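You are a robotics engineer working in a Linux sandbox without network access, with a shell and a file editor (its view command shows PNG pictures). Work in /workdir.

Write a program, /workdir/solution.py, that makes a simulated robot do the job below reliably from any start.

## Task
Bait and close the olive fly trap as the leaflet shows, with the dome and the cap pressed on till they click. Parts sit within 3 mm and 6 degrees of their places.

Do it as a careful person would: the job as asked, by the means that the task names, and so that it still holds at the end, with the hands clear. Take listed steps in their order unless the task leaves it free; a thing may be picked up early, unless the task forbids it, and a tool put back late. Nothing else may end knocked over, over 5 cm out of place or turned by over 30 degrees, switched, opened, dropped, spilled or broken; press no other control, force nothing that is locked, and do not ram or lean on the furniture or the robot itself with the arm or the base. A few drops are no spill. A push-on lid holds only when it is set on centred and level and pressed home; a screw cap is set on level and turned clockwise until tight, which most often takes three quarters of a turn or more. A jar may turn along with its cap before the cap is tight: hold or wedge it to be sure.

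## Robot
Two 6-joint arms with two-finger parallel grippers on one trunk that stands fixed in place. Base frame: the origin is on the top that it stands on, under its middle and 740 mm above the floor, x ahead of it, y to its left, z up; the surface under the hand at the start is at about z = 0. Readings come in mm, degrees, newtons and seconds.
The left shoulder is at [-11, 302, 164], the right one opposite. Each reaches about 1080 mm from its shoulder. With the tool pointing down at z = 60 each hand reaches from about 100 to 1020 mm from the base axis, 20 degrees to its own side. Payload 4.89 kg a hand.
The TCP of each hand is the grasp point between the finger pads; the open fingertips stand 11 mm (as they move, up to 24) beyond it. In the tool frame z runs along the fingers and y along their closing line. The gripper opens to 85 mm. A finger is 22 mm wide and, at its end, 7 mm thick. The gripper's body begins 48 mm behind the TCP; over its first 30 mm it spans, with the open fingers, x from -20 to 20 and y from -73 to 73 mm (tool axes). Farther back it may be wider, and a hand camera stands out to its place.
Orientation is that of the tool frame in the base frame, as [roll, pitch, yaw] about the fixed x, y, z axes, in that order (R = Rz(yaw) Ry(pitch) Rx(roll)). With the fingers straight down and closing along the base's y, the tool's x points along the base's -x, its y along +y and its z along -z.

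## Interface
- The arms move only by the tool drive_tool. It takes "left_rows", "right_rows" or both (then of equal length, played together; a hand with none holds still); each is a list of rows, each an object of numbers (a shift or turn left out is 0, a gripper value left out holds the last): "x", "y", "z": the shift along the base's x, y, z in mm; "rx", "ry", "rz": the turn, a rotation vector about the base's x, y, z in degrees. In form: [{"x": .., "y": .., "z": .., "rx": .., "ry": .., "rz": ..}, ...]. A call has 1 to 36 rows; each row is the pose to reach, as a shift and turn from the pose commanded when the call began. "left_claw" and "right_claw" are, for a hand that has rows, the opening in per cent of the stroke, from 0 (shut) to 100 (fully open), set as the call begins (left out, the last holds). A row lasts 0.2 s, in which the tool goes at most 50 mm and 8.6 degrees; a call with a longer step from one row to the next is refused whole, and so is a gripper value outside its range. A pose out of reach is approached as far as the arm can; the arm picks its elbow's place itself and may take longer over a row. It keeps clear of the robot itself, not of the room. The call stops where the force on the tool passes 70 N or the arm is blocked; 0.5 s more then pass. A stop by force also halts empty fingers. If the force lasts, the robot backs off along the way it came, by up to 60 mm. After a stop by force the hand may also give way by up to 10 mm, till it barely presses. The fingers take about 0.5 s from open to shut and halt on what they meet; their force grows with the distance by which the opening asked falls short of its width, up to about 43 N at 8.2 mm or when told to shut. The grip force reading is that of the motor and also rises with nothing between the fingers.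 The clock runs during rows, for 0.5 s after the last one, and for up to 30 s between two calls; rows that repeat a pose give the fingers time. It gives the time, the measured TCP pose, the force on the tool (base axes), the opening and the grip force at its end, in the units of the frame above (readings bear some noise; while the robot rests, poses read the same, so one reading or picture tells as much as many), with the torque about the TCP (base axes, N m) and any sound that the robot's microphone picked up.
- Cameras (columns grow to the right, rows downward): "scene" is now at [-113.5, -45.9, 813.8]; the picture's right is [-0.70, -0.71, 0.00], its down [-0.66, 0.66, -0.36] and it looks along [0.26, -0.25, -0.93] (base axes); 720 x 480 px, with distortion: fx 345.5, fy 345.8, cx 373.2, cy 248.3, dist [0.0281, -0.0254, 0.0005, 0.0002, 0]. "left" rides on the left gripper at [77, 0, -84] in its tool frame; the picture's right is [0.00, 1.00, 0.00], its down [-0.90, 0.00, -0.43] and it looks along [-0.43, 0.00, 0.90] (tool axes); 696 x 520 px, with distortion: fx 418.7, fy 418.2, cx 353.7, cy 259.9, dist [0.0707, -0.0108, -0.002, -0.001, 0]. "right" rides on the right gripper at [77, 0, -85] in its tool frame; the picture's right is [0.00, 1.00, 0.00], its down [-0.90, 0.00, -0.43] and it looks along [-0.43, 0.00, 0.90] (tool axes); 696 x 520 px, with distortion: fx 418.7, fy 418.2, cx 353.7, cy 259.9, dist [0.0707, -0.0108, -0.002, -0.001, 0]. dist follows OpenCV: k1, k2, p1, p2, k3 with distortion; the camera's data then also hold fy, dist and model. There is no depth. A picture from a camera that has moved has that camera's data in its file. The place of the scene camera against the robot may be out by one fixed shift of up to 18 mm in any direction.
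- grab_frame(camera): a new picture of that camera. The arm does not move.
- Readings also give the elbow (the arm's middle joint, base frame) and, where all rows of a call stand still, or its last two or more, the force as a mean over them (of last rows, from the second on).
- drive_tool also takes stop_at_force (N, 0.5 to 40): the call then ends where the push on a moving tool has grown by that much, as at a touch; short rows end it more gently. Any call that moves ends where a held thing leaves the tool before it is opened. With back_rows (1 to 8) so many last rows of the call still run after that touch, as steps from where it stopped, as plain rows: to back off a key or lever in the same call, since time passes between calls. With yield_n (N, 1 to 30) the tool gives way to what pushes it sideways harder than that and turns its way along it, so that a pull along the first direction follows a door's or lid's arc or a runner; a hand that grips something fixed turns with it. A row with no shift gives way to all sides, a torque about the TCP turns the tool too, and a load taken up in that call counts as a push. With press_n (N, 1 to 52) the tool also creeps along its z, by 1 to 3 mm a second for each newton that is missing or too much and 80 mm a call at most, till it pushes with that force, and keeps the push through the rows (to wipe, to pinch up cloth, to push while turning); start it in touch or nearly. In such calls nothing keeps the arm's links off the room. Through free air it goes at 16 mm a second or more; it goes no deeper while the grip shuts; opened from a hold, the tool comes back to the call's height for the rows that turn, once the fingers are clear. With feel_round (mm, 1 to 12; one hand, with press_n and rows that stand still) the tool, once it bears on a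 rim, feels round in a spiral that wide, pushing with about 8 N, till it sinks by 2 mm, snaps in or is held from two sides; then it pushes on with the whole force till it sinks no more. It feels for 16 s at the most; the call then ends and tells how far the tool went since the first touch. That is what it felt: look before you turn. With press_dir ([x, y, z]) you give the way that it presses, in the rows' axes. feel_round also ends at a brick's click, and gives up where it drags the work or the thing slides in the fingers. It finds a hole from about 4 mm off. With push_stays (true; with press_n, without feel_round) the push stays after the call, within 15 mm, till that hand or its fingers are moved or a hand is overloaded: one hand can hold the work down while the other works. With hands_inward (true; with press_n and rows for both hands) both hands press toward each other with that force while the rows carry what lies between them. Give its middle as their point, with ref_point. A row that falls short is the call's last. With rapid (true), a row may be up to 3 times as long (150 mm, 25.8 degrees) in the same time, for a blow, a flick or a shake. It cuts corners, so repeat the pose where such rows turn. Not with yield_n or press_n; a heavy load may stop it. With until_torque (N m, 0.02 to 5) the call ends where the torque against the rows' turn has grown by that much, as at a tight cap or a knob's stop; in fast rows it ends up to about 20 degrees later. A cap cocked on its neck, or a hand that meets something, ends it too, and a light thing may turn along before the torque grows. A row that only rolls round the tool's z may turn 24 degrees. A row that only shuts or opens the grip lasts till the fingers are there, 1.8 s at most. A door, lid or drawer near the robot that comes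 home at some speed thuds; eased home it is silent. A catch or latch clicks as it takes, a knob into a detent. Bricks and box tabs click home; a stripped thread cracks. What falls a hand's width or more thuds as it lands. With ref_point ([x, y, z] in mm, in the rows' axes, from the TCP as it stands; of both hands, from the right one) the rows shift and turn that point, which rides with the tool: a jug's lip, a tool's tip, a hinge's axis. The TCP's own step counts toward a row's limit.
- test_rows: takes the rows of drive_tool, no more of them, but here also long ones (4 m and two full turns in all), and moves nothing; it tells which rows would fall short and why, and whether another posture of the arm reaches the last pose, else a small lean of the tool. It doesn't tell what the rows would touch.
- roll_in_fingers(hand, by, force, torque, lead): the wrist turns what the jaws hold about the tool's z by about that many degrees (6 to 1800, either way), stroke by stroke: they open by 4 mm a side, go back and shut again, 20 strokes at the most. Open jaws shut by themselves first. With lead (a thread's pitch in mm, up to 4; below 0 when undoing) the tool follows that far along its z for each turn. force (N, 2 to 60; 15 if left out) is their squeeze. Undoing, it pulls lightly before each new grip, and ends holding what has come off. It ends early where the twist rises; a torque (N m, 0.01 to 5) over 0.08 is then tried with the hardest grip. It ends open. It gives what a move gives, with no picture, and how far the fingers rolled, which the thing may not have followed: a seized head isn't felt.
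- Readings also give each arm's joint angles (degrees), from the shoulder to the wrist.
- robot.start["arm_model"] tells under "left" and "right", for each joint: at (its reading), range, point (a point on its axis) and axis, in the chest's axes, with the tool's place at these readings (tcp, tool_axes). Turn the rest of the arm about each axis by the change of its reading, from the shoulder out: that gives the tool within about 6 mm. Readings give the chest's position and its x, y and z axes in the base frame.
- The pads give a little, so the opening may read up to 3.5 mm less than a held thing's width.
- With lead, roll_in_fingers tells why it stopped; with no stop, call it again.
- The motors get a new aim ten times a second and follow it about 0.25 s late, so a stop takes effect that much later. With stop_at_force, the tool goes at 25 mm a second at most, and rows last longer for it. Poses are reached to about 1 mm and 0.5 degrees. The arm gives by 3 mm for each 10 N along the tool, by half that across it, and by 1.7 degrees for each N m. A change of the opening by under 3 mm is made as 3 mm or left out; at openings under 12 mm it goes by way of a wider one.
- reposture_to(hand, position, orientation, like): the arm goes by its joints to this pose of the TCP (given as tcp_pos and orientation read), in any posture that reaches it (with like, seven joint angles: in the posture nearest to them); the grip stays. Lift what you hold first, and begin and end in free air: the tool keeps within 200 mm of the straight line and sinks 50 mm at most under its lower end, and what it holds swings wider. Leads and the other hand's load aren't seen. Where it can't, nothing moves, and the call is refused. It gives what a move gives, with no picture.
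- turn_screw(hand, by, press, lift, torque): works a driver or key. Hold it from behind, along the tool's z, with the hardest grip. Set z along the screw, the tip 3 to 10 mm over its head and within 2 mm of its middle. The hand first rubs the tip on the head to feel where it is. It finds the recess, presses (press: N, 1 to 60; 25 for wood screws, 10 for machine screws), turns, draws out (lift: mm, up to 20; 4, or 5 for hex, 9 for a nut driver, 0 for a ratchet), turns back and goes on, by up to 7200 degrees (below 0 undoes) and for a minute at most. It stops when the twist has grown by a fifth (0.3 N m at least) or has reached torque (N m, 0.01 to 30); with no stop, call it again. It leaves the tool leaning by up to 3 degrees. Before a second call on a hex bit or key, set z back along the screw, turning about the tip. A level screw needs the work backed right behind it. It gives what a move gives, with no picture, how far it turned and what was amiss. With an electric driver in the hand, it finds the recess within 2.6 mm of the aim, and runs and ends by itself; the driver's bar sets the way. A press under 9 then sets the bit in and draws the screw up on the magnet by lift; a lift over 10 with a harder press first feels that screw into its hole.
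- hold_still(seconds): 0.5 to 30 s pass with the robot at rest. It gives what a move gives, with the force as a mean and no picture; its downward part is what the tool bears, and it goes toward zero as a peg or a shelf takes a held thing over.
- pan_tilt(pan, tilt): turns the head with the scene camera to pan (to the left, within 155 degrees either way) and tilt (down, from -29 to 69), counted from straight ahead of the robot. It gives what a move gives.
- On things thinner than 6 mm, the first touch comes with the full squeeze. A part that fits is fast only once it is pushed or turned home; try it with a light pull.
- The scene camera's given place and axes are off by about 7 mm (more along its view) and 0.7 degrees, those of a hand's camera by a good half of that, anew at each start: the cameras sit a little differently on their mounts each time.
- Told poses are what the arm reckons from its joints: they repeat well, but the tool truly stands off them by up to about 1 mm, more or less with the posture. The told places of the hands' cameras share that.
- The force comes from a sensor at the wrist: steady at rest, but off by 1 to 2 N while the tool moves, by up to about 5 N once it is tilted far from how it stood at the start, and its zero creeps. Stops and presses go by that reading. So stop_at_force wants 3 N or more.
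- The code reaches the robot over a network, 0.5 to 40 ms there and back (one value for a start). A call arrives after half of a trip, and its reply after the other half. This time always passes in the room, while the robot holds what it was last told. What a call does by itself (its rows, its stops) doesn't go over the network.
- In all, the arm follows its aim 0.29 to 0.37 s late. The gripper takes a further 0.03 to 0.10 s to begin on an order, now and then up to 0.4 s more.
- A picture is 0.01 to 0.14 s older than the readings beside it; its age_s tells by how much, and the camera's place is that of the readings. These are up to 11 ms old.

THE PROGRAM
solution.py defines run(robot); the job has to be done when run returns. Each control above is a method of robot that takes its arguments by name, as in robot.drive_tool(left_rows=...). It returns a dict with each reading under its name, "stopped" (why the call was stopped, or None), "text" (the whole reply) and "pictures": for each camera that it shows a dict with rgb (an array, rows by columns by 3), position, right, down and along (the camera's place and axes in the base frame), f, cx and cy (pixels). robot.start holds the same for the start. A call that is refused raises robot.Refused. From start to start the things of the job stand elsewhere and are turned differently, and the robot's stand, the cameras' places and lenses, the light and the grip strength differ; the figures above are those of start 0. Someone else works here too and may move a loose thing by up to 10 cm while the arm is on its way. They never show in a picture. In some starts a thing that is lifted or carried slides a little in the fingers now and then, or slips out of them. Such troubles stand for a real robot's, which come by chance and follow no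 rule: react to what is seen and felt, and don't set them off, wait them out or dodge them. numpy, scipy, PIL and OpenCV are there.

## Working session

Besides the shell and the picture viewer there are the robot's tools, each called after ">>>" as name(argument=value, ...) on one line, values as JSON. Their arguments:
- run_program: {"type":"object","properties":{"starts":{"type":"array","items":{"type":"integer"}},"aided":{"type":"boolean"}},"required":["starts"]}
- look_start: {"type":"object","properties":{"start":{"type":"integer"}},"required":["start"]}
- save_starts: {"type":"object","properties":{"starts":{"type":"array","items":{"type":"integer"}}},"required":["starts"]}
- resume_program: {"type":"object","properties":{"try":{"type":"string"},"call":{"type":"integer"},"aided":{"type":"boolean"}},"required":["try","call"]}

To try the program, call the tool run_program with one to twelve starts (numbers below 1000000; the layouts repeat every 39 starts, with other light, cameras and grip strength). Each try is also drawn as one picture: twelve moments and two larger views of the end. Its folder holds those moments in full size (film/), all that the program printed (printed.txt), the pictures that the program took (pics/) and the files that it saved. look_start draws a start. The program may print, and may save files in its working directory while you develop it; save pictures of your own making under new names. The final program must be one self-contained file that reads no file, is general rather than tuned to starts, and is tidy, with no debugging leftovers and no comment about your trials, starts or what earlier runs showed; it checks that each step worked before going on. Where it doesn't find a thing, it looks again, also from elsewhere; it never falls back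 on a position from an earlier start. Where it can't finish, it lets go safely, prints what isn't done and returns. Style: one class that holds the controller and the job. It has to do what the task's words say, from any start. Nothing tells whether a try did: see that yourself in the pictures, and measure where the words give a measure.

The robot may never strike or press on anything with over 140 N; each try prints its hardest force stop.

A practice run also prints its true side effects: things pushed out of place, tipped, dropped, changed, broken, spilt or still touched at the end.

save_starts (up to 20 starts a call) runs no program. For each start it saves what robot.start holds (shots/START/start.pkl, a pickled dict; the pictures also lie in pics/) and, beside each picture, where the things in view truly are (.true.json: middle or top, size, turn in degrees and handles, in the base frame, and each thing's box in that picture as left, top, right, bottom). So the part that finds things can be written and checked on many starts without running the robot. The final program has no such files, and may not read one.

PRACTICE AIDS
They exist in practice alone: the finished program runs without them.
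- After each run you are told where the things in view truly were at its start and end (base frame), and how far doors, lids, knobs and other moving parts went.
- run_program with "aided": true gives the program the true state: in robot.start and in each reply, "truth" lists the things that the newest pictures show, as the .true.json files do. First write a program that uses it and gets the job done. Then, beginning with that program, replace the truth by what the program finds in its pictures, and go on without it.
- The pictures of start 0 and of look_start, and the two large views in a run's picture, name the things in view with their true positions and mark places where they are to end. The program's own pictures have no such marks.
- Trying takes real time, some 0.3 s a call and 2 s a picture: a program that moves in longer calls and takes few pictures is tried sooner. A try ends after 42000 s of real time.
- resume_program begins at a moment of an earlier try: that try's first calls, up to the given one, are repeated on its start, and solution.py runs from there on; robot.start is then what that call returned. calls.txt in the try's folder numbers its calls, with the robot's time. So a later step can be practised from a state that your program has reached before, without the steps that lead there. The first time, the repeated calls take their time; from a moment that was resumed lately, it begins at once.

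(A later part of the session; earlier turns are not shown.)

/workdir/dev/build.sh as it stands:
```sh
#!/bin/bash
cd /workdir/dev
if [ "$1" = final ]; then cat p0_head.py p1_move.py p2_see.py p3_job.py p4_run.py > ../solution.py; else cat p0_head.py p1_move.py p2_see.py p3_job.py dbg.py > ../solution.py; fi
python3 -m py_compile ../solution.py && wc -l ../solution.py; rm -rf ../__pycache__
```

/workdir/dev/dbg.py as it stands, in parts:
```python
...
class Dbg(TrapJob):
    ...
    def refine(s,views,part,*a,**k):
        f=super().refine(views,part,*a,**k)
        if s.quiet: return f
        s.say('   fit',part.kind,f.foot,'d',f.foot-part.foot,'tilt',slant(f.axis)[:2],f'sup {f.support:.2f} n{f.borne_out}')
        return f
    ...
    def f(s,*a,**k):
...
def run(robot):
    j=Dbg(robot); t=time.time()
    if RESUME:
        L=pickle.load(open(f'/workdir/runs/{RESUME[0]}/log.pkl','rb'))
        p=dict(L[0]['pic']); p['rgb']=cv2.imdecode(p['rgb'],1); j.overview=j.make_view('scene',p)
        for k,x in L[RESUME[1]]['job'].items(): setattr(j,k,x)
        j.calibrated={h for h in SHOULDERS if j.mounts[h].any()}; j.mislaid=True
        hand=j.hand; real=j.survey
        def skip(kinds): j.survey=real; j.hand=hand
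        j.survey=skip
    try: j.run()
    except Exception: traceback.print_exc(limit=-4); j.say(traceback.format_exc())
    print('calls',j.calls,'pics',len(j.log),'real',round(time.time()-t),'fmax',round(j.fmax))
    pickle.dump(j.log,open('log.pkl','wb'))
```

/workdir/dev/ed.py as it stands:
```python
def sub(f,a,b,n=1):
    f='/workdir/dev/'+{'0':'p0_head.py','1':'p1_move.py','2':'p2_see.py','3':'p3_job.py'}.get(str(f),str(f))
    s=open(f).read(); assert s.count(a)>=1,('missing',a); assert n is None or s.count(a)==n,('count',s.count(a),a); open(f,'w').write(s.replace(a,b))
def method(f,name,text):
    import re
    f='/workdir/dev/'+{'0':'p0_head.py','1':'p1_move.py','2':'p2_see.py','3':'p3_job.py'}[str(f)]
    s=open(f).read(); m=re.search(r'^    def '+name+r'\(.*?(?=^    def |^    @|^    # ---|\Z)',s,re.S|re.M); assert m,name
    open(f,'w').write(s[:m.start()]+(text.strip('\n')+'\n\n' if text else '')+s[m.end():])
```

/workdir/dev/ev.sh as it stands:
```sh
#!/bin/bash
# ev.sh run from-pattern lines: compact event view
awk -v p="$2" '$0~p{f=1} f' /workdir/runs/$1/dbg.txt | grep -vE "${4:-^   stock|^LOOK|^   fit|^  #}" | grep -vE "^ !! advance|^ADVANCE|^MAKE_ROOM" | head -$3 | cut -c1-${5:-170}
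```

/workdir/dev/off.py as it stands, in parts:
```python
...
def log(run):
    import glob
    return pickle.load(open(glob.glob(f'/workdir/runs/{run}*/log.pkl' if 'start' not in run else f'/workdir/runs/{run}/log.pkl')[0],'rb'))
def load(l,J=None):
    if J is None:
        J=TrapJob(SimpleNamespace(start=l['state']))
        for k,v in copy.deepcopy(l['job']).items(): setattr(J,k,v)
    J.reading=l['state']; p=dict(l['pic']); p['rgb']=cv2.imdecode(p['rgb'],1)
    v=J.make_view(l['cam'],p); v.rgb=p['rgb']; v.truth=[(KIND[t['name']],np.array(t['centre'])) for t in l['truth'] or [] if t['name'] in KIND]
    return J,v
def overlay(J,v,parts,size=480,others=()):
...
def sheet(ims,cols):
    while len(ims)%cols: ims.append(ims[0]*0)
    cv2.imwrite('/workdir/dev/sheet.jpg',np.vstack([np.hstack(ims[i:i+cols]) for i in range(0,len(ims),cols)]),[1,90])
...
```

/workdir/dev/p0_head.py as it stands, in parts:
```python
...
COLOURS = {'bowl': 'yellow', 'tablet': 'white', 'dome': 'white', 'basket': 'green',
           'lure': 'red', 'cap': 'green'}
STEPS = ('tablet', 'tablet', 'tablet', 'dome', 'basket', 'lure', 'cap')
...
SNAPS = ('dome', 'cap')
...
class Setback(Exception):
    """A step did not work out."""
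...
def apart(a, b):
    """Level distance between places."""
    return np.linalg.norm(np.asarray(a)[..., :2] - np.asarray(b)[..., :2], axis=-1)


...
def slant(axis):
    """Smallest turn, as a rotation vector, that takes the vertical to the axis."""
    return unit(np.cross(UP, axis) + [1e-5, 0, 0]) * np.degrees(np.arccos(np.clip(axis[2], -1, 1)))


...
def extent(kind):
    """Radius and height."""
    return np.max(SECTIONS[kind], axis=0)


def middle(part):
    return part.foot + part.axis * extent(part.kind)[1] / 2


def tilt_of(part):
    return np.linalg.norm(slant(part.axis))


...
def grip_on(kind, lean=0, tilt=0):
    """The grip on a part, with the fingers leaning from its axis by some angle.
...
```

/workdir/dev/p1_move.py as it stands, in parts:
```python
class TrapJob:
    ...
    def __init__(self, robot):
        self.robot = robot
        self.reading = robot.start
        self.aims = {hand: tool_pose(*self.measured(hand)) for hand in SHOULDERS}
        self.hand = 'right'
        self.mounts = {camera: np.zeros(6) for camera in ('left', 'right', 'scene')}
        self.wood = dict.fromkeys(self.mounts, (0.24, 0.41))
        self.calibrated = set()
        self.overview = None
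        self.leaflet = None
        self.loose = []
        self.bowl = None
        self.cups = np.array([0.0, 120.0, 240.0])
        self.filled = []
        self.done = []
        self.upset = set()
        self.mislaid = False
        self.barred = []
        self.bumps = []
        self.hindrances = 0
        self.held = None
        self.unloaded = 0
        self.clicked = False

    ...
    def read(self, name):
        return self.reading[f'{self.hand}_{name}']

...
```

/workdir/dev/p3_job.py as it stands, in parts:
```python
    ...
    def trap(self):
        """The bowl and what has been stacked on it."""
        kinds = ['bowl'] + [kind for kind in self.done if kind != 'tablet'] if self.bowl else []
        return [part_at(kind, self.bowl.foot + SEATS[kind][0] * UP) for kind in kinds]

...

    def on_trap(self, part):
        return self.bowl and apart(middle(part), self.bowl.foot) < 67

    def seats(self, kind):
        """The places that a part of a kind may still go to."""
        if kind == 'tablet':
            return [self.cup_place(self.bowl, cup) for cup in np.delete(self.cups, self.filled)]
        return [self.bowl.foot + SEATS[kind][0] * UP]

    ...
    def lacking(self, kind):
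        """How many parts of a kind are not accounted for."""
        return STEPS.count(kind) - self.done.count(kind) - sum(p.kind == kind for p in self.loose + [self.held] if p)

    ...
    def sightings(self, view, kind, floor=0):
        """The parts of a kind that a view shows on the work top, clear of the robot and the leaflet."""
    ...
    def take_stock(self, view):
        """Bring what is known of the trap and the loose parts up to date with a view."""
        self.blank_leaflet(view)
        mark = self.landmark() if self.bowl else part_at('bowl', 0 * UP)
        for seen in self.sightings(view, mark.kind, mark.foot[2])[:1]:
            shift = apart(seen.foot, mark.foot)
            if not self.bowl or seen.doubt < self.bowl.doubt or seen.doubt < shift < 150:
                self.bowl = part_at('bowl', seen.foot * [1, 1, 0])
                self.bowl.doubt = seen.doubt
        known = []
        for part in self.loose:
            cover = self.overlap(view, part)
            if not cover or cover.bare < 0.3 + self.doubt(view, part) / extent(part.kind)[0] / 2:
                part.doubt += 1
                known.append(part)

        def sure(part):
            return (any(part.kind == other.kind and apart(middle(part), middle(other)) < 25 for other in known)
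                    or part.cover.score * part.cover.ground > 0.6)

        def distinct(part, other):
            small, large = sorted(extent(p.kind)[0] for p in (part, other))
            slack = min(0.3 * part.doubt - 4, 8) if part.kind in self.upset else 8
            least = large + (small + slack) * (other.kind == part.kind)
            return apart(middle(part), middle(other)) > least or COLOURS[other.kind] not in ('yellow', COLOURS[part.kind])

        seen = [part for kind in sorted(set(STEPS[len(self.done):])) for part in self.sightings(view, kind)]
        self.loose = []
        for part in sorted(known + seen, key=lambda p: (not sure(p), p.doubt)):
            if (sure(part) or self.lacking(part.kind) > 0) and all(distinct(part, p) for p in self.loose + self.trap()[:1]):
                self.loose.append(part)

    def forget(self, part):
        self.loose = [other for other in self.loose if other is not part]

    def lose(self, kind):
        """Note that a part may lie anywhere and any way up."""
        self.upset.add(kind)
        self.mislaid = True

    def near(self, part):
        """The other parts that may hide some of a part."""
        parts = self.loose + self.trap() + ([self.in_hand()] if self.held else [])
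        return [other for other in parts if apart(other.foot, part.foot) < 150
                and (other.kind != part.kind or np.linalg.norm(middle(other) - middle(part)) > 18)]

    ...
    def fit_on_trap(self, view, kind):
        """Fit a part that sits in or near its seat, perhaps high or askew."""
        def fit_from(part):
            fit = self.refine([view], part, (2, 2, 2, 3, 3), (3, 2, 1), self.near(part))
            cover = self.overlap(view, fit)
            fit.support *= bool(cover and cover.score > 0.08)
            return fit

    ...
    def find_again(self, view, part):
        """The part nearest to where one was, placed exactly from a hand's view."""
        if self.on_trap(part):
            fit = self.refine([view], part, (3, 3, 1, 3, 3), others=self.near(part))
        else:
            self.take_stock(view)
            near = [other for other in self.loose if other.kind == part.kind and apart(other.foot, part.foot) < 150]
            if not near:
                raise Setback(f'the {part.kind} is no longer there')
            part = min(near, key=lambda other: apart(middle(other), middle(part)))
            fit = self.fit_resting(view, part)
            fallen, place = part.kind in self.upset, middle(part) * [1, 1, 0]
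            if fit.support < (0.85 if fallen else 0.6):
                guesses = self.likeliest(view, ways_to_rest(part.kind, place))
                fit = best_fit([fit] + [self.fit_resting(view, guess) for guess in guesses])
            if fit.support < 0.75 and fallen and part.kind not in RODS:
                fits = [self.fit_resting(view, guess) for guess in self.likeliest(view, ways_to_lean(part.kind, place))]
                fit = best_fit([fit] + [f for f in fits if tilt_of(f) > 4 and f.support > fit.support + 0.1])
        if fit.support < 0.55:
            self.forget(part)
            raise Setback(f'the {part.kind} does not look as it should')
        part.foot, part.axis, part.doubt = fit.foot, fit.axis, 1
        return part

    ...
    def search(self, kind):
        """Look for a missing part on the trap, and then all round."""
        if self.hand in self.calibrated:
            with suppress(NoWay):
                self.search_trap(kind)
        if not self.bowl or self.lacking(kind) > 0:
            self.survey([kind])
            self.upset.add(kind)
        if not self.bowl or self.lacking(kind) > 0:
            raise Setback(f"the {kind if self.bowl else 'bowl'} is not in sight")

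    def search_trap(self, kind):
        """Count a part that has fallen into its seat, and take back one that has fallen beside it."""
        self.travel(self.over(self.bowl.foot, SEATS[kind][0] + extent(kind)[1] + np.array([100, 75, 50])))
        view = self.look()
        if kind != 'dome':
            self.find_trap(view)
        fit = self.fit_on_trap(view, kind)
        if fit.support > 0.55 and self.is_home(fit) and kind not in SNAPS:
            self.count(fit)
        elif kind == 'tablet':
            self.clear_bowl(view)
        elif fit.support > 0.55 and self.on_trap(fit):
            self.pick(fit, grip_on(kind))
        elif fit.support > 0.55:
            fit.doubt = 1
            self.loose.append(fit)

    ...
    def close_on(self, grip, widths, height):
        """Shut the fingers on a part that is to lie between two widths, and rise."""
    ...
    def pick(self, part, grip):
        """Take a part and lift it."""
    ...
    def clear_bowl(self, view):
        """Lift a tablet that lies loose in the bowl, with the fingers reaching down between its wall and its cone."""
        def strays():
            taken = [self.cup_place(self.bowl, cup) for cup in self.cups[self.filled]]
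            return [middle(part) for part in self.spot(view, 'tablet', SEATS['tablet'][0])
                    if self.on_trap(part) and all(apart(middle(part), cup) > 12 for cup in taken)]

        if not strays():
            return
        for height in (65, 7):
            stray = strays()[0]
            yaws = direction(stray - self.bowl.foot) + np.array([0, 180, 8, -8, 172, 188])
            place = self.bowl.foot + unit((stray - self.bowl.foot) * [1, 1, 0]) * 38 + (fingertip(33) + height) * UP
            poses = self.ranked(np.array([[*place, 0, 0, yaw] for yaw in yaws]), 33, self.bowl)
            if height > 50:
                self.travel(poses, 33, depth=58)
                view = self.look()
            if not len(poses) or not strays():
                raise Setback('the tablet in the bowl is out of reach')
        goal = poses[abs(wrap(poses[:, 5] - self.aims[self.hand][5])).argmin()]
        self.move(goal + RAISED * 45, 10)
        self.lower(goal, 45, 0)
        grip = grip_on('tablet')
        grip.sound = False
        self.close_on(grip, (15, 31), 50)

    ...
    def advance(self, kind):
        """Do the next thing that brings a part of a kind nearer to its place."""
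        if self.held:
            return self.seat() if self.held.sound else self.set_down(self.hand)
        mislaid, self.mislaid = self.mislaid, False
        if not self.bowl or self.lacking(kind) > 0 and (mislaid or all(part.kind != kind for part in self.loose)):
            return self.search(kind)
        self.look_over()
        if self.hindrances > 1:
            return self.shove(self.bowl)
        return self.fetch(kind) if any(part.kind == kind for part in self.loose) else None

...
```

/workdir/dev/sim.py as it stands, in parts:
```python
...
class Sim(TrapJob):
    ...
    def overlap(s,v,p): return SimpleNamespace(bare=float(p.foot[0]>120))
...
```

```bash
cd /workdir; dev/ev.sh 031_start351 SURVEY 60 '^   stock|^LOOK|^  #' 150
```

```text
SURVEY right  #4
CALIBRATE right tablet #13
   fit bowl [333.5 -49.8   0. ] d [-2.1  3.2  0. ] tilt [0. 0.] sup 0.87 n1344
   fit bowl [333.5 -49.8   0. ] d [0. 0. 0.] tilt [0. 0.] sup 0.87 n1344
   fit bowl [333.6 -49.8   0. ] d [0.1 0.  0. ] tilt [0. 0.] sup 0.91 n342
   fit cup [360.9 -15.3   4. ] d [ 0.2 -0.2  0. ] tilt [0. 0.] sup 0.98 n122
   fit cup [290.1 -43.2   4. ] d [0.1 0.5 0. ] tilt [0. 0.] sup 0.94 n58
   fit cup [349.6 -90.7   4. ] d [-0.4 -0.1  0. ] tilt [0. 0.] sup 0.91 n112
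   mount [2.05, -3.24, 6.08, 0.03, 0.21, 0.17] scene [-11.5  -8.5   0. ] leaflet namespace(foot=array([415.5,   3.5,   0. ]), yaw=np.float64(47.0), sc
PICK right tablet tablet #27
   fit tablet [ 252.1 -177.6    0. ] d [ 0.4 -0.5  0. ] tilt [0. 0.] sup 0.97 n66
   fit tablet [ 252.  -177.7    0. ] d [-0.1 -0.1  0. ] tilt [0. 0.] sup 1.00 n68
SEAT right #37
INJECTED DROP tablet late 10 11
 !! seat INJECTED tablet late
STAND_BACK right #40
SEARCH right tablet #45
SEARCH_TRAP right tablet #45
   fit bowl [333.4 -50.    0. ] d [-0.2 -0.2  0. ] tilt [0. 0.] sup 0.89 n338
   fit tablet [360.5 -15.3   4. ] d [-0. -0.  0.] tilt [0. 0.] sup 0.24 n13
   fit cup [289.9 -43.4   4. ] d [0.  0.4 0. ] tilt [0. 0.] sup 0.94 n118
   fit cup [349.6 -90.9   4. ] d [-0.3 -0.2  0. ] tilt [0. 0.] sup 0.86 n107
   fit tablet [360.7 -16.5   3.9] d [-0.1 -1.  -0.1] tilt [-1.4 -1.2] sup 0.28 n15
   fit tablet [290.  -42.5   3.2] d [ 0.1  0.9 -0.8] tilt [ 3.4 -0.9] sup 0.72 n49
   fit tablet [350.7 -90.9   3.4] d [ 1.2  0.  -0.6] tilt [ 1.2 -3.2] sup 0.71 n48
CLEAR_BOWL right  #48
LOWER right    #52
   -> lower -0.7246803490159053 push 0.4
SET_DOWN right right #65
FIT_HELD right  #68
   held False tablet [-3.   0.  34.5] [0. 0.] mid [ 190.2 -120.    70.4]
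LOWER right  #69
   -> lower -4.321462361899481 push 3.8
PICK right tablet tablet #84
   fit tablet [ 179.8 -120.4   10. ] d [0.5 1.1 0. ] tilt [-28.3  85.4] sup 0.40 n27
   fit tablet [ 179.8 -120.4   10. ] d [0.5 1.1 0. ] tilt [-28.3  85.4] sup 0.40 n27
   fit tablet [ 200.6 -113.9   10. ] d [ 2.2 -3.4  0. ] tilt [ 25.4 -86.3] sup 0.51 n35
   fit tablet [ 179.5 -117.5   10. ] d [ 1.7 -1.5  0. ] tilt [-8.7 89.6] sup 0.49 n33
   fit tablet [ 201.3 -115.1   10. ] d [1.4 0.9 0. ] tilt [ 11.9 -89.2] sup 0.56 n38
   fit tablet [ 186.9 -116.2    0. ] d [-1.4  0.3  0. ] tilt [0. 0.] sup 0.57 n39
   fit tablet [ 184.  -125.5   10. ] d [0.7 0.1 0. ] tilt [-78.1  44.8] sup 0.46 n31
   fit tablet [ 194.7 -106.3   10. ] d [0.3 0.2 0. ] tilt [ 79.2 -42.7] sup 0.46 n31
   fit tablet [ 199.5 -124.9   10. ] d [ 1.2 -3.6  0. ] tilt [-51.9 -73.5] sup 0.37 n25
   fit tablet [ 181.2 -112.6   10. ] d [ 1.9 -2.2  0. ] tilt [49.7 75. ] sup 0.35 n24
   fit tablet [ 187.5 -128.8   10. ] d [-1.1 -1.7 -0. ] tilt [-89.6   8.3] sup 0.37 n25
   fit tablet [ 188.  -107.9   10. ] d [-0.7 -2.7 -0. ] tilt [89.3 11.6] sup 0.66 n45
   fit tablet [ 191.4 -129.9   10. ] d [-2.9 -4.1 -0. ] tilt [-85.9 -26.9] sup 0.56 n38
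   fit tablet [ 184.1 -109.2   10. ] d [ 0.8 -2.5 -0. ] tilt [84.  32.2] sup 0.50 n34
 !! pick the tablet does not rest as it seemed to
STAND_BACK right #87
CALIBRATE left tablet #98
   fit bowl [334.3 -47.8   0. ] d [0.9 2.1 0. ] tilt [0. 0.] sup 0.09 n140
   fit bowl [337.2 -45.1   0. ] d [2.9 2.8 0. ] tilt [0. 0.] sup 0.12 n189
 !! calibrate the views of the bowl do not agree
STAND_BACK left #111
CALIBRATE left tablet #118
   fit bowl [334.3 -49.2   0. ] d [0.9 0.8 0. ] tilt [0. 0.] sup 0.09 n145
   fit bowl [336.1 -48.    0. ] d [1.9 1.2 0. ] tilt [0. 0.] sup 0.11 n170
 !! calibrate the views of the bowl do not agree
STAND_BACK left #131
```

View /workdir/runs/031_start351/film.png

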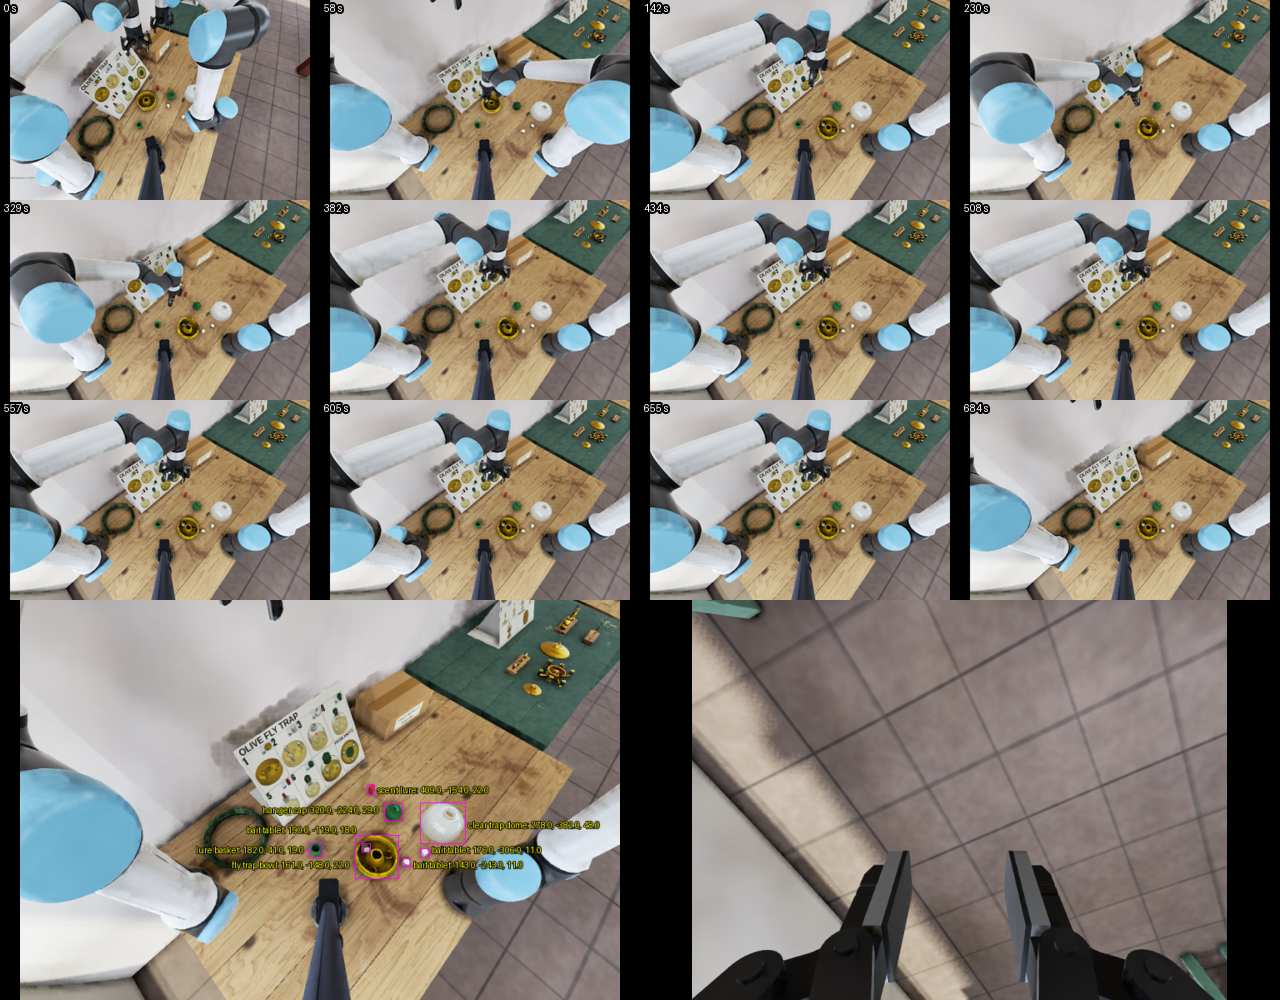

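```bash
cd /workdir; dev/ev.sh 031_start354 "INJECTED DROP dome" 150 '^  #|^   fit' 130 | sed 's/bowl\[.*//' | head -40;  dev/ev.sh 031_start354 "INJECTED DROP dome" 150 '^  #|^LOOK|^   stock' 130 | grep "fit dome" | awk '{print}' | sort -t'p' -k2 | awk '{for(i=1;i<=NF;i++) if($i=="sup") print $(i+1), $0}' | sort -r | head -5; echo; dev/ev.sh 031_start354 "SURVEY" 14 '^  #|^LOOK|^   stock'; grep -n "^LOOK\|INJECTED DROP" runs/031_start357/dbg.txt | cut -c1-40 | grep -A4 "DROP lure";  grep -n "^LOOK\|INJECTED DROP" runs/031_start358/dbg.txt | sed 's/bowl.*cap/cap/' | grep -A12 "DROP cap";  grep -n "^LOOK\|INJECTED DROP" runs/031_start361/dbg.txt | sed -E 's/bowl\[.*(basket[^ ]*).*/\1/;s/bowl.*//' | grep -A22 "DROP basket"
```

```text
INJECTED DROP dome late 6 9
 !! seat INJECTED dome late
STAND_BACK right #195
LOOK 45 right #198 
   stock bowl(212,-45)~1 lure(357,-64)~14 cap(380,-292)~15 basket(317,232)~19 dome(-117,-77)~51
LOOK 46 scene #200 
   stock bowl(212,-45)~1 lure(357,-64)~15 cap(380,-292)~16 basket(317,232)~20 dome(274,-74)~33 dome(-117,-77)~52
LOOK 47 scene #202 
   stock bowl(212,-45)~1 lure(357,-64)~16 cap(380,-292)~17 basket(317,232)~21 dome(274,-74)~33 dome(-117,-77)~53
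PICK right dome dome #202
LOOK 48 right #205 
   stock bowl(212,-45)~1 lure(357,-65)~11 cap(380,-292)~18 basket(317,232)~22 dome(-117,-77)~54
 !! pick the dome is no longer there
STAND_BACK right #205
LOOK 49 right #208 
   stock bowl(212,-45)~1 lure(357,-65)~12 cap(380,-292)~19 basket(317,232)~23 dome(-117,-77)~55
LOOK 50 scene #210 
   stock bowl(212,-45)~1 lure(357,-65)~13 cap(380,-292)~20 basket(317,232)~24 dome(274,-74)~33 dome(-117,-77)~56
LOOK 51 scene #212 
   stock bowl(212,-45)~1 lure(357,-65)~14 cap(380,-292)~21 basket(317,232)~25 dome(274,-74)~33 dome(-117,-77)~57
PICK right dome dome #212
LOOK 52 right #215 
   stock bowl(212,-45)~1 lure(357,-65)~11 cap(380,-292)~22 basket(317,232)~26 dome(-117,-77)~58
 !! pick the dome is no longer there
STAND_BACK right #215
LOOK 53 right #218 
   stock bowl(212,-45)~1 lure(357,-65)~12 cap(380,-292)~23 basket(317,232)~27 dome(-117,-77)~59
LOOK 54 scene #220 
   stock bowl(212,-45)~1 lure(357,-65)~13 cap(380,-292)~24 basket(317,232)~28 dome(274,-74)~33 dome(-117,-77)~60
LOOK 55 scene #222 
   stock bowl(212,-45)~1 lure(357,-65)~14 cap(380,-292)~25 basket(317,232)~29 dome(274,-74)~33 dome(-117,-77)~61
PICK right dome dome #222
LOOK 56 right #225 
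   stock bowl(212,-45)~1 lure(357,-65)~11 cap(380,-292)~26 basket(317,232)~30 dome(-117,-77)~62
 !! pick the dome is no longer there
STAND_BACK right #225
LOOK 57 right #228 
   stock bowl(212,-45)~1 lure(357,-65)~12 cap(380,-292)~27 basket(317,232)~31 dome(-117,-77)~63
LOOK 58 scene #230 
   stock bowl(212,-45)~1 lure(357,-65)~13 cap(380,-292)~28 basket(317,232)~32 dome(274,-74)~33 dome(-117,-77)~64

SURVEY right  #4
CALIBRATE right tablet #13
   fit bowl [154.2  29.4   0. ] d [1.3 1.1 0. ] tilt [0. 0.] sup 0.36 n538
   fit bowl [154.5  30.2   0. ] d [0.3 0.8 0. ] tilt [0. 0.] sup 0.33 n499
 !! calibrate the views of the bowl do not agree
STAND_BACK right #25
CALIBRATE right tablet #32
   fit bowl [212.1 -45.7   0. ] d [ 0.1 -0.6  0. ] tilt [0. 0.] sup 0.90 n1365
   fit bowl [212.1 -45.7   0. ] d [-0. -0.  0.] tilt [0. 0.] sup 0.90 n1371
   fit bowl [212.1 -45.9   0. ] d [ 0.  -0.2  0. ] tilt [0. 0.] sup 0.89 n332
   fit cup [241.  -12.7   4. ] d [ 0.6 -0.4  0. ] tilt [0. 0.] sup 0.95 n117
   fit cup [168.9 -37.9   4. ] d [0.1 0.4 0. ] tilt [0. 0.] sup 0.85 n84
   fit cup [226.9 -87.7   4. ] d [-0.2 -0.4  0. ] tilt [0. 0.] sup 0.86 n85
   mount [-0.76, -0.91, 4.07, 0.11, 0.38, -0.02] scene [0. 0. 0.] leaflet namespace(foot=array([580., -14.,   0.]), yaw=np.float64(1.0), score=np.float32(0.9022009))
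563:INJECTED DROP lure late 8 10
568:LOOK 84 right #362 bowl[191,84,22] t
570:LOOK 85 scene #364 bowl[191,84,22] t
573:LOOK 86 scene #366 bowl[191,84,22] t
577:LOOK 87 right #369 bowl[191,84,22] t
832:INJECTED DROP cap late 9 12
837:LOOK 97 right #462 cap[144,-793,1]
839:LOOK 98 scene #464 cap[144,-793,1]
845:LOOK 99 right #467 cap[144,-793,1]
850:LOOK 100 right #470 cap[144,-793,1]
858:LOOK 101 right #473 cap[144,-793,1]
860:LOOK 102 scene #475 cap[144,-793,1]
866:LOOK 103 right #478 cap[144,-793,1]
931:LOOK 104 right #481 cap[144,-793,1]
939:LOOK 105 right #484 cap[144,-793,1]
941:LOOK 106 scene #486 cap[144,-793,1]
947:LOOK 107 right #489 cap[144,-793,1]
1012:LOOK 108 right #492 cap[144,-793,1]
577:INJECTED DROP basket late 9 12
582:LOOK 67 right #300 basket[54,-39,18]
584:LOOK 68 scene #302 basket[54,-39,18]
590:LOOK 69 right #305 basket[54,-39,18]
597:LOOK 70 scene #311 basket[54,-39,18]
599:LOOK 71 left #312 basket[54,-39,18]
602:LOOK 72 scene #316 basket[54,-39,18]
604:LOOK 73 right #317 basket[54,-39,18]
607:LOOK 74 scene #321 basket[54,-39,18]
609:LOOK 75 right #322 basket[54,-39,18]
612:LOOK 76 scene #326 basket[54,-39,18]
614:LOOK 77 right #327 basket[54,-39,18]
617:LOOK 78 scene #331 basket[54,-39,18]
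619:LOOK 79 right #332 basket[54,-39,18]
622:LOOK 80 scene #336 basket[54,-39,18]
624:LOOK 81 right #337 basket[54,-39,18]
626:LOOK 82 scene #339 basket[54,-39,18]
628:LOOK 83 scene #341 basket[54,-39,18]
634:LOOK 84 right #344 basket[54,-39,18]
636:LOOK 85 scene #346 basket[54,-39,18]
644:LOOK 86 right #351 basket[54,-39,18]
651:LOOK 87 scene #357 basket[54,-39,18]
653:LOOK 88 left #358 basket[54,-39,18]
```

```bash
cd /workdir/dev; python3 off.py 3 0.62 031_start354:45,46,48 031_start357:84,85,87 031_start358:98,100,103 031_start361:67,68,69
```

```text
(no output)
```

View /workdir/dev/sheet.jpg

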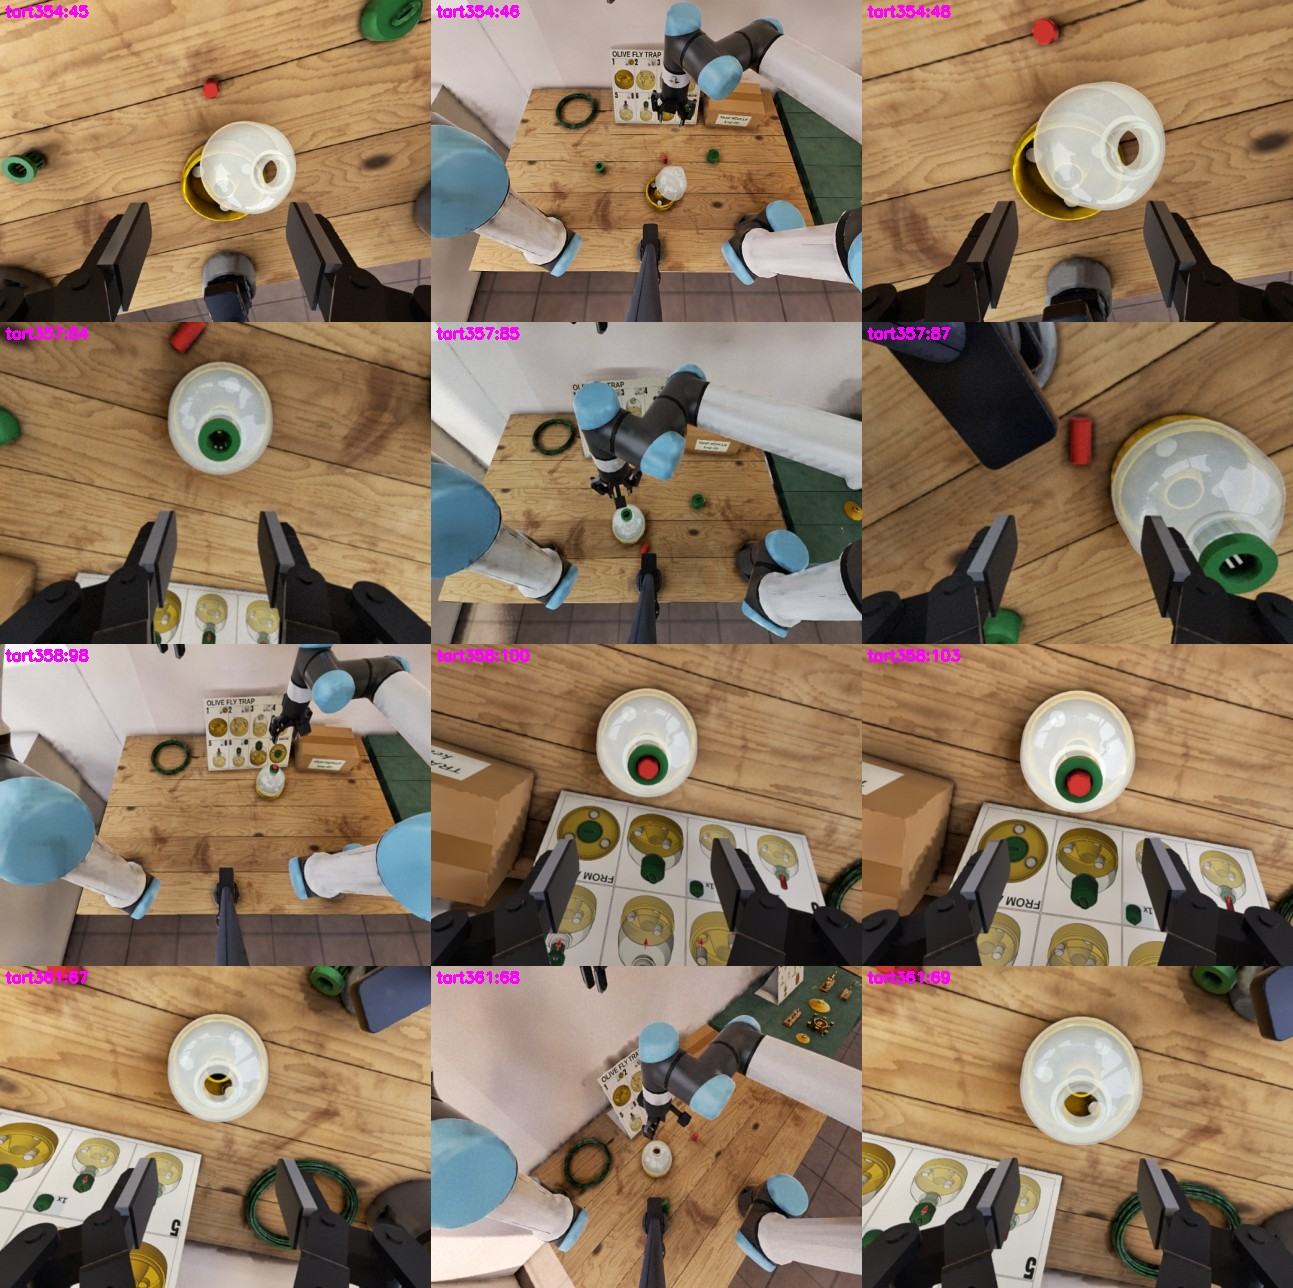

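```bash
cd /workdir; for r in runs/031_*; do echo $r; awk '/^CLEAR_BOWL/{f=1;n=0} f&&/^  #/{l[n++]=$0} f&&/^(SET_DOWN|ADVANCE|SURVEY|STAND)/{if(n>2){print l[n-2]; print l[n-1]} else print "   (nothing)"; f=0}' $r/dbg.txt | cut -c1-140; done; sed -n '845,858p' runs/031_start358/dbg.txt | cut -c1-150; dev/ev.sh 031_start361 "INJECTED DROP tablet" 42
```

```text
runs/031_start351
  #64 t71.6 r n4 [358.1, -21.7, 30.4] [179.8, -0.3, -131.3] F [0.2, -0.8, 3.1] o 28.3 50.4  
  #65 t73.3 r n5 [358.7, -21.9, 79.4] [179.8, -0.1, -131.3] F [0.0, -0.5, -1.1] o 28.3 50.5  
runs/031_start352
  #247 t309.4 l n4 [244.8, -255.5, 35.5] [-179.5, 0.3, 145.8] F [-1.8, -2.2, 9.9] o 19.9 41.9  
  #248 t311.1 l n5 [244.6, -254.1, 81.2] [-180.0, -0.1, 145.8] F [0.2, 0.1, -0.4] o 19.9 42.2  
runs/031_start354
runs/031_start356
  #63 t70.3 r n4 [248.6, 71.4, 36.0] [-179.8, 0.2, -89.4] F [1.5, -1.3, 6.0] o 20.0 56.7  
  #64 t71.9 r n5 [248.2, 70.7, 83.4] [-179.9, 0.1, -89.4] F [1.5, 0.0, 0.2] o 20.0 57.0  
runs/031_start357
runs/031_start358
runs/031_start360
runs/031_start361
LOOK 99 right #467 bowl[456,-217,22] tablet[442,-175,15] tablet[427,-250,15] basket[456,-216,118] lure[456,-216,125] dome[456,-217,82] cap[144,-793,1]
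   fit dome [ 456.7 -218.    34. ] d [1.4 0.1 0. ] tilt [0. 0.] sup 0.95 n201
   fit cap [ 456.4 -218.1  117.8] d [-0.4 -0.1 -0.2] tilt [-0.5  0. ] sup 0.61 n50
PICK right cap cap #467
  #469 t551.1 r n6 [456.2, -218.0, 299.9] [179.9, 0.1, -165.0] F [-0.2, 0.0, -0.3] o 68.8 0.1  
LOOK 100 right #470 bowl[456,-217,22] tablet[442,-175,15] tablet[427,-250,15] basket[456,-216,118] lure[456,-216,125] dome[456,-217,82] cap[144,-793,1
   fit cap [ 456.4 -218.1  117.9] d [ 0.  -0.1  0. ] tilt [-1.1  0.3] sup 0.54 n44
 !! pick the cap does not look as it should
 !! search_trap the cap does not look as it should
 !! search the cap does not look as it should
 !! advance the cap does not look as it should
STAND_BACK right #470
  #472 t553.0 r n5 [456.2, -218.0, 299.8] [179.9, 0.1, -165.0] F [-0.2, 0.2, -0.1] o 68.8 0.1  
LOOK 101 right #473 bowl[456,-217,22] tablet[442,-175,15] tablet[427,-250,15] basket[456,-216,118] lure[456,-216,125] dome[456,-217,82] cap[144,-793,1
INJECTED DROP tablet late 7 8
 !! seat INJECTED tablet late
STAND_BACK right #41
PICK right tablet tablet #48
SEAT right #58
FIT_HELD right  #61
   held True tablet [-2.1 -0.3 34.3] [-0.  1.] mid [232.9  30.7  80.2]
 !! seat the arm was held up on its way
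STAND_BACK right #64
SEAT right #69
FIT_HELD right  #72
   held True tablet [-3.5 -1.1 33.4] [-0.   2.3] mid [266.  -38.8  80.6]
FIT_HELD right  #75
   held True tablet [-3.4 -0.8 33.2] [-0.   2.7] mid [265.6 -37.5  31. ]
LOWER right   #76
   -> lower 0.9637290722202962 push 8.8
CALIBRATE left tablet #94
   mount [3.66, -0.98, 4.38, -0.64, -0.11, -0.14] scene [16.2 -1.3  0. ] leaflet namespace(foot=array([482.2, -37.3,   0. ]), yaw=np.float64(46.0), score=np.float32(0.898
PICK left tablet tablet #109
SEAT left #119
FIT_HELD left  #122
   held True tablet [-2.9 -0.2 34.4] [0.  0.3] mid [231.2  32.2  80. ]
 !! seat the arm was held up on its way
STAND_BACK left #125
SEAT left #130
FIT_HELD left  #134
   held True tablet [-1.8  0.  33.7] [0.  2.2] mid [190.6 -30.4  80.9]
FIT_HELD left  #137
   held True tablet [-2.  -0.  33.5] [-0.   2.5] mid [189. -31.  31.]
LOWER left   #138
   -> lower 1.2247329183591802 push 2.9
BRING left tablet left #151
SHOVE left tablet #151
 !! shove no hand can get at the tablet
 !! bring no hand can get at the tablet
STAND_BACK left #151
BRING left tablet left #158
PICK right tablet tablet #161
 !! pick the tablet is no longer there
 !! bring the tablet is no longer there
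STAND_BACK right #164
SEARCH right tablet #169
```

```bash
cd /workdir/dev; cat > e23.py <<'EOF'
from ed import *
sub(3,"""            shift = apart(seen.foot, mark.foot)
            if not self.bowl or seen.doubt < self.bowl.doubt or seen.doubt < shift < 150:
""","""            shift, cover = apart(seen.foot, mark.foot), self.overlap(view, mark)
            moved = shift > seen.doubt and (shift < 150 or cover and cover.bare > 0.7)
            if not self.bowl or seen.doubt < self.bowl.doubt or moved:
""")
sub(3,"""            return apart(middle(part), middle(other)) > least or COLOURS[other.kind] not in ('yellow', COLOURS[part.kind])

        seen = [part for kind in sorted(set(STEPS[len(self.done):])) for part in self.sightings(view, kind)]
        self.loose = []
        for part in sorted(known + seen, key=lambda p: (not sure(p), p.doubt)):
            if (sure(part) or self.lacking(part.kind) > 0) and all(distinct(part, p) for p in self.loose + self.trap()[:1]):
""","""            return COLOURS[other.kind] != COLOURS[part.kind] or apart(middle(part), middle(other)) > least

        seen = [part for kind in sorted(set(STEPS[len(self.done):])) for part in self.sightings(view, kind)
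                if not self.on_trap(part, min(part.doubt, 35) * (kind == 'dome'))]
        self.loose = []
        for part in sorted(known + seen, key=lambda p: (not sure(p), p.doubt)):
            if (sure(part) or self.lacking(part.kind) > 0) and all(distinct(part, other) for other in self.loose):
""")
sub(3,"""    def on_trap(self, part):
        return self.bowl and apart(middle(part), self.bowl.foot) < 67
""","""    def on_trap(self, part, margin=0):
        return self.bowl and apart(middle(part), self.bowl.foot) < extent('bowl')[0] + margin
""")
sub(3,"""        \"\"\"Note that a part may lie anywhere and any way up.\"\"\"
        self.upset.add(kind)
        self.mislaid = True
""","""        \"\"\"Note that a part may lie anywhere and any way up; a tablet may also have fallen into a cup.\"\"\"
        self.upset.add(kind)
        self.cups_in_doubt = kind == 'tablet'
""")
sub(0,"self.mislaid = False","self.cups_in_doubt = False")
sub(3,"""        mislaid, self.mislaid = self.mislaid, False
        if not self.bowl or self.lacking(kind) > 0 and (mislaid or all(part.kind != kind for part in self.loose)):
            return self.search(kind)
""","""        if not self.bowl or self.cups_in_doubt or all(part.kind != kind for part in self.loose):
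            return self.search(kind)
""")
sub(3,"""        if self.hand in self.calibrated:
            with suppress(NoWay):
                self.search_trap(kind)
""","""        self.cups_in_doubt = False
        if self.hand in self.calibrated:
            with suppress(Setback):
                self.search_trap(kind)
""")
sub(3,"""        elif fit.support > 0.55 and self.on_trap(fit):
            self.pick(fit, grip_on(kind))
""","")
sub(3,"Count a part that has fallen into its seat, and take back one that has fallen beside it.","Count a part that has fallen into its seat, and note or take back one that has fallen beside it.")
sub(3,"cover.score > 0.08)","cover.score > (0.45 if kind in SNAPS else 0.08))")
sub(3,"""            self.forget(part)
            raise Setback(f'no hand can get at the {part.kind}')
""","""            self.forget(part)
            self.hindrances = 2 * (part is not self.bowl and self.on_trap(part, 70))
            raise Setback(f'no hand can get at the {part.kind}')
""")
sub(3,"""        for height in (65, 7):
            stray = strays()[0]
""","""        for high in (True, False):
            stray = strays()[0]
            on_cup = any(apart(stray, seat) < 18 for seat in self.seats('tablet'))
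            height = 65 if high else 14 if on_cup else 7
""")
sub(3,"            if height > 50:\n","            if high:\n")
sub(3,"self.close_on(grip, (15, 31), 50)","self.close_on(grip, (15, 26), 50)")
EOF
python3 e23.py; sed -i 's/j.mislaid=True/j.cups_in_doubt=len(j.done)<3/' dbg.py; ./build.sh; cat > t10.py <<'EOF'
from off import *
import glob,re
# all search_trap views of dome / cap in the logs
for run in sorted(glob.glob('/workdir/runs/02[89]*')+glob.glob('/workdir/runs/03[01]*')):
    L=pickle.load(open(run+'/log.pkl','rb')); txt=open(run+'/dbg.txt').read().split('\n'); seen=0
    for i,t in enumerate(txt):
        m=re.match(r'SEARCH_TRAP \w+ (dome|cap)',t)
        if m and seen<2:
            k=next((int(x.split()[1]) for x in txt[i:i+8] if x.startswith('LOOK')),None)
            if k is None: continue
            seen+=1; J,v=load(L[k]); f=J.fit_on_trap(v,m[1]); c=J.overlap(v,f)
            print(run[-12:],k,m[1],f'sup {f.support:.2f} cover {c.score if c else -1:.2f}',middle(f).round(),[p for n,p in v.truth if n==m[1]],f'tilt {tilt_of(f):.0f}')
for k in (45,48):
    J,v=load(log('031_start354')[k]); f=J.fit_on_trap(v,'dome'); print(k,f.support,J.overlap(v,f).score,middle(f),tilt_of(f))
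EOF
python3 t10.py
```

```text
1628 ../solution.py
028_start341 56 dome sup 0.93 cover 0.94 [ 282. -216.   74.] [array([ 282., -216.,   74.])] tilt 29
028_start341 73 dome sup 0.86 cover 0.94 [ 281. -217.   74.] [array([ 282., -216.,   74.])] tilt 29
029_start341 1 dome sup 0.94 cover 0.94 [ 282. -217.   74.] [array([ 282., -216.,   74.])] tilt 29
031_start352 105 cap sup 1.00 cover 0.97 [ 278. -276.  138.] [array([ 277., -276.,  149.])] tilt 1
031_start358 99 cap sup 0.62 cover 0.29 [ 455. -218.  140.] [array([ 144., -793.,    1.])] tilt 4
031_start358 103 cap sup 0.59 cover 0.29 [ 457. -218.  138.] [array([ 144., -793.,    1.])] tilt 1
031_start360 94 cap sup 1.00 cover 0.91 [ 266. -224.  137.] [array([ 266., -224.,  149.])] tilt 1
45 0.6493506493506493 0.899990134169003 [ 246.07 -100.77   73.06] 29.199408033874708
48 0.5277777777777778 0.9020539602761575 [ 245.44 -101.42   72.14] 29.738496711900453Traceback (most recent call last):
  File "/workdir/dev/e23.py", line 34, in <module>
    sub(0,"self.mislaid = False","self.cups_in_doubt = False")
    ~~~^^^^^^^^^^^^^^^^^^^^^^^^^^^^^^^^^^^^^^^^^^^^^^^^^^^^^^^
  File "/workdir/dev/ed.py", line 3, in sub
    s=open(f).read(); assert s.count(a)>=1,('missing',a); assert n is None or s.count(a)==n,('count',s.count(a),a); open(f,'w').write(s.replace(a,b))
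                             ^^^^^^^^^^^^^
AssertionError: ('missing', 'self.mislaid = False')
```

```bash
cd /workdir/dev; python3 - <<'EOF'
s=open('e23.py').read()
i=s.index('sub(0,"self.mislaid')
open('e24.py','w').write("from ed import *\n"+s[i:].replace('sub(0,"self.mislaid','sub(1,"self.mislaid'))
EOF
python3 e24.py; grep -n mislaid p*.py; cat > t11.py <<'EOF'
from off import *
for k in (45,48,52):
    J,v=load(log('031_start354')[k]); t=time.time(); f=J.fit_on_trap(v,'dome'); print(k,f.support,middle(f),slant(f.axis),time.time()-t)
    for r in range(4):
        f=J.refine([v],f,(2,2,2,3,3),(3,2,1),J.near(f)); print('   ',f.support,middle(f),slant(f.axis))
    g=J.refine([v],f,(5,5,5,8,8),(6,4,2,1),J.near(f)); print('  wide',g.support,middle(g),slant(g.axis))
    if k==48: sheet([overlay(J,v,[f],600),overlay(J,v,[g],600)],2)
EOF
python3 t11.py
```

```text
45 0.6493506493506493 [ 246.07 -100.77   73.06] [27.21 10.6   0.  ] 6.895632743835449
    0.6476190476190476 [ 246.26 -100.74   72.51] [27.2  11.41  0.  ]
    0.6752411575562701 [ 246.53 -100.72   72.34] [27.19 12.01  0.  ]
    0.6559485530546624 [ 246.74 -100.67   72.15] [27.17 12.46  0.  ]
    0.6590909090909091 [ 246.86 -100.56   72.12] [26.97 12.73  0.  ]
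  wide 0.639871382636656 [ 247.02 -100.11   72.34] [25.98 13.03  0.  ]
48 0.5277777777777778 [ 245.44 -101.42   72.14] [27.95 10.15  0.  ] 9.35460376739502
    0.5137254901960784 [ 245.38 -101.39   71.59] [27.93 10.59  0.  ]
    0.5057915057915058 [ 245.53 -101.34   71.43] [27.88 11.08  0.  ]
    0.5373134328358209 [ 245.83 -101.18   71.33] [27.64 11.74  0.  ]
    0.5330882352941176 [ 245.94 -101.12   71.36] [27.48 12.01  0.  ]
  wide 0.5257352941176471 [ 246.39 -101.01   71.47] [27.17 12.81  0.  ]
52 0.5317460317460317 [ 245.43 -101.33   72.17] [27.81 10.05  0.  ] 8.96458625793457
    0.5271317829457365 [ 245.33 -101.37   71.51] [27.85 10.64  0.  ]
    0.5366795366795367 [ 245.45 -101.44   71.39] [27.97 11.    0.  ]
    0.5346153846153846 [ 245.59 -101.45   71.35] [27.94 11.33  0.  ]
    0.5243445692883895 [ 245.8  -101.32   71.28] [27.8  11.73  0.  ]
  wide 0.5353159851301115 [ 246.41 -101.16   71.41] [27.21 13.    0.  ]
```

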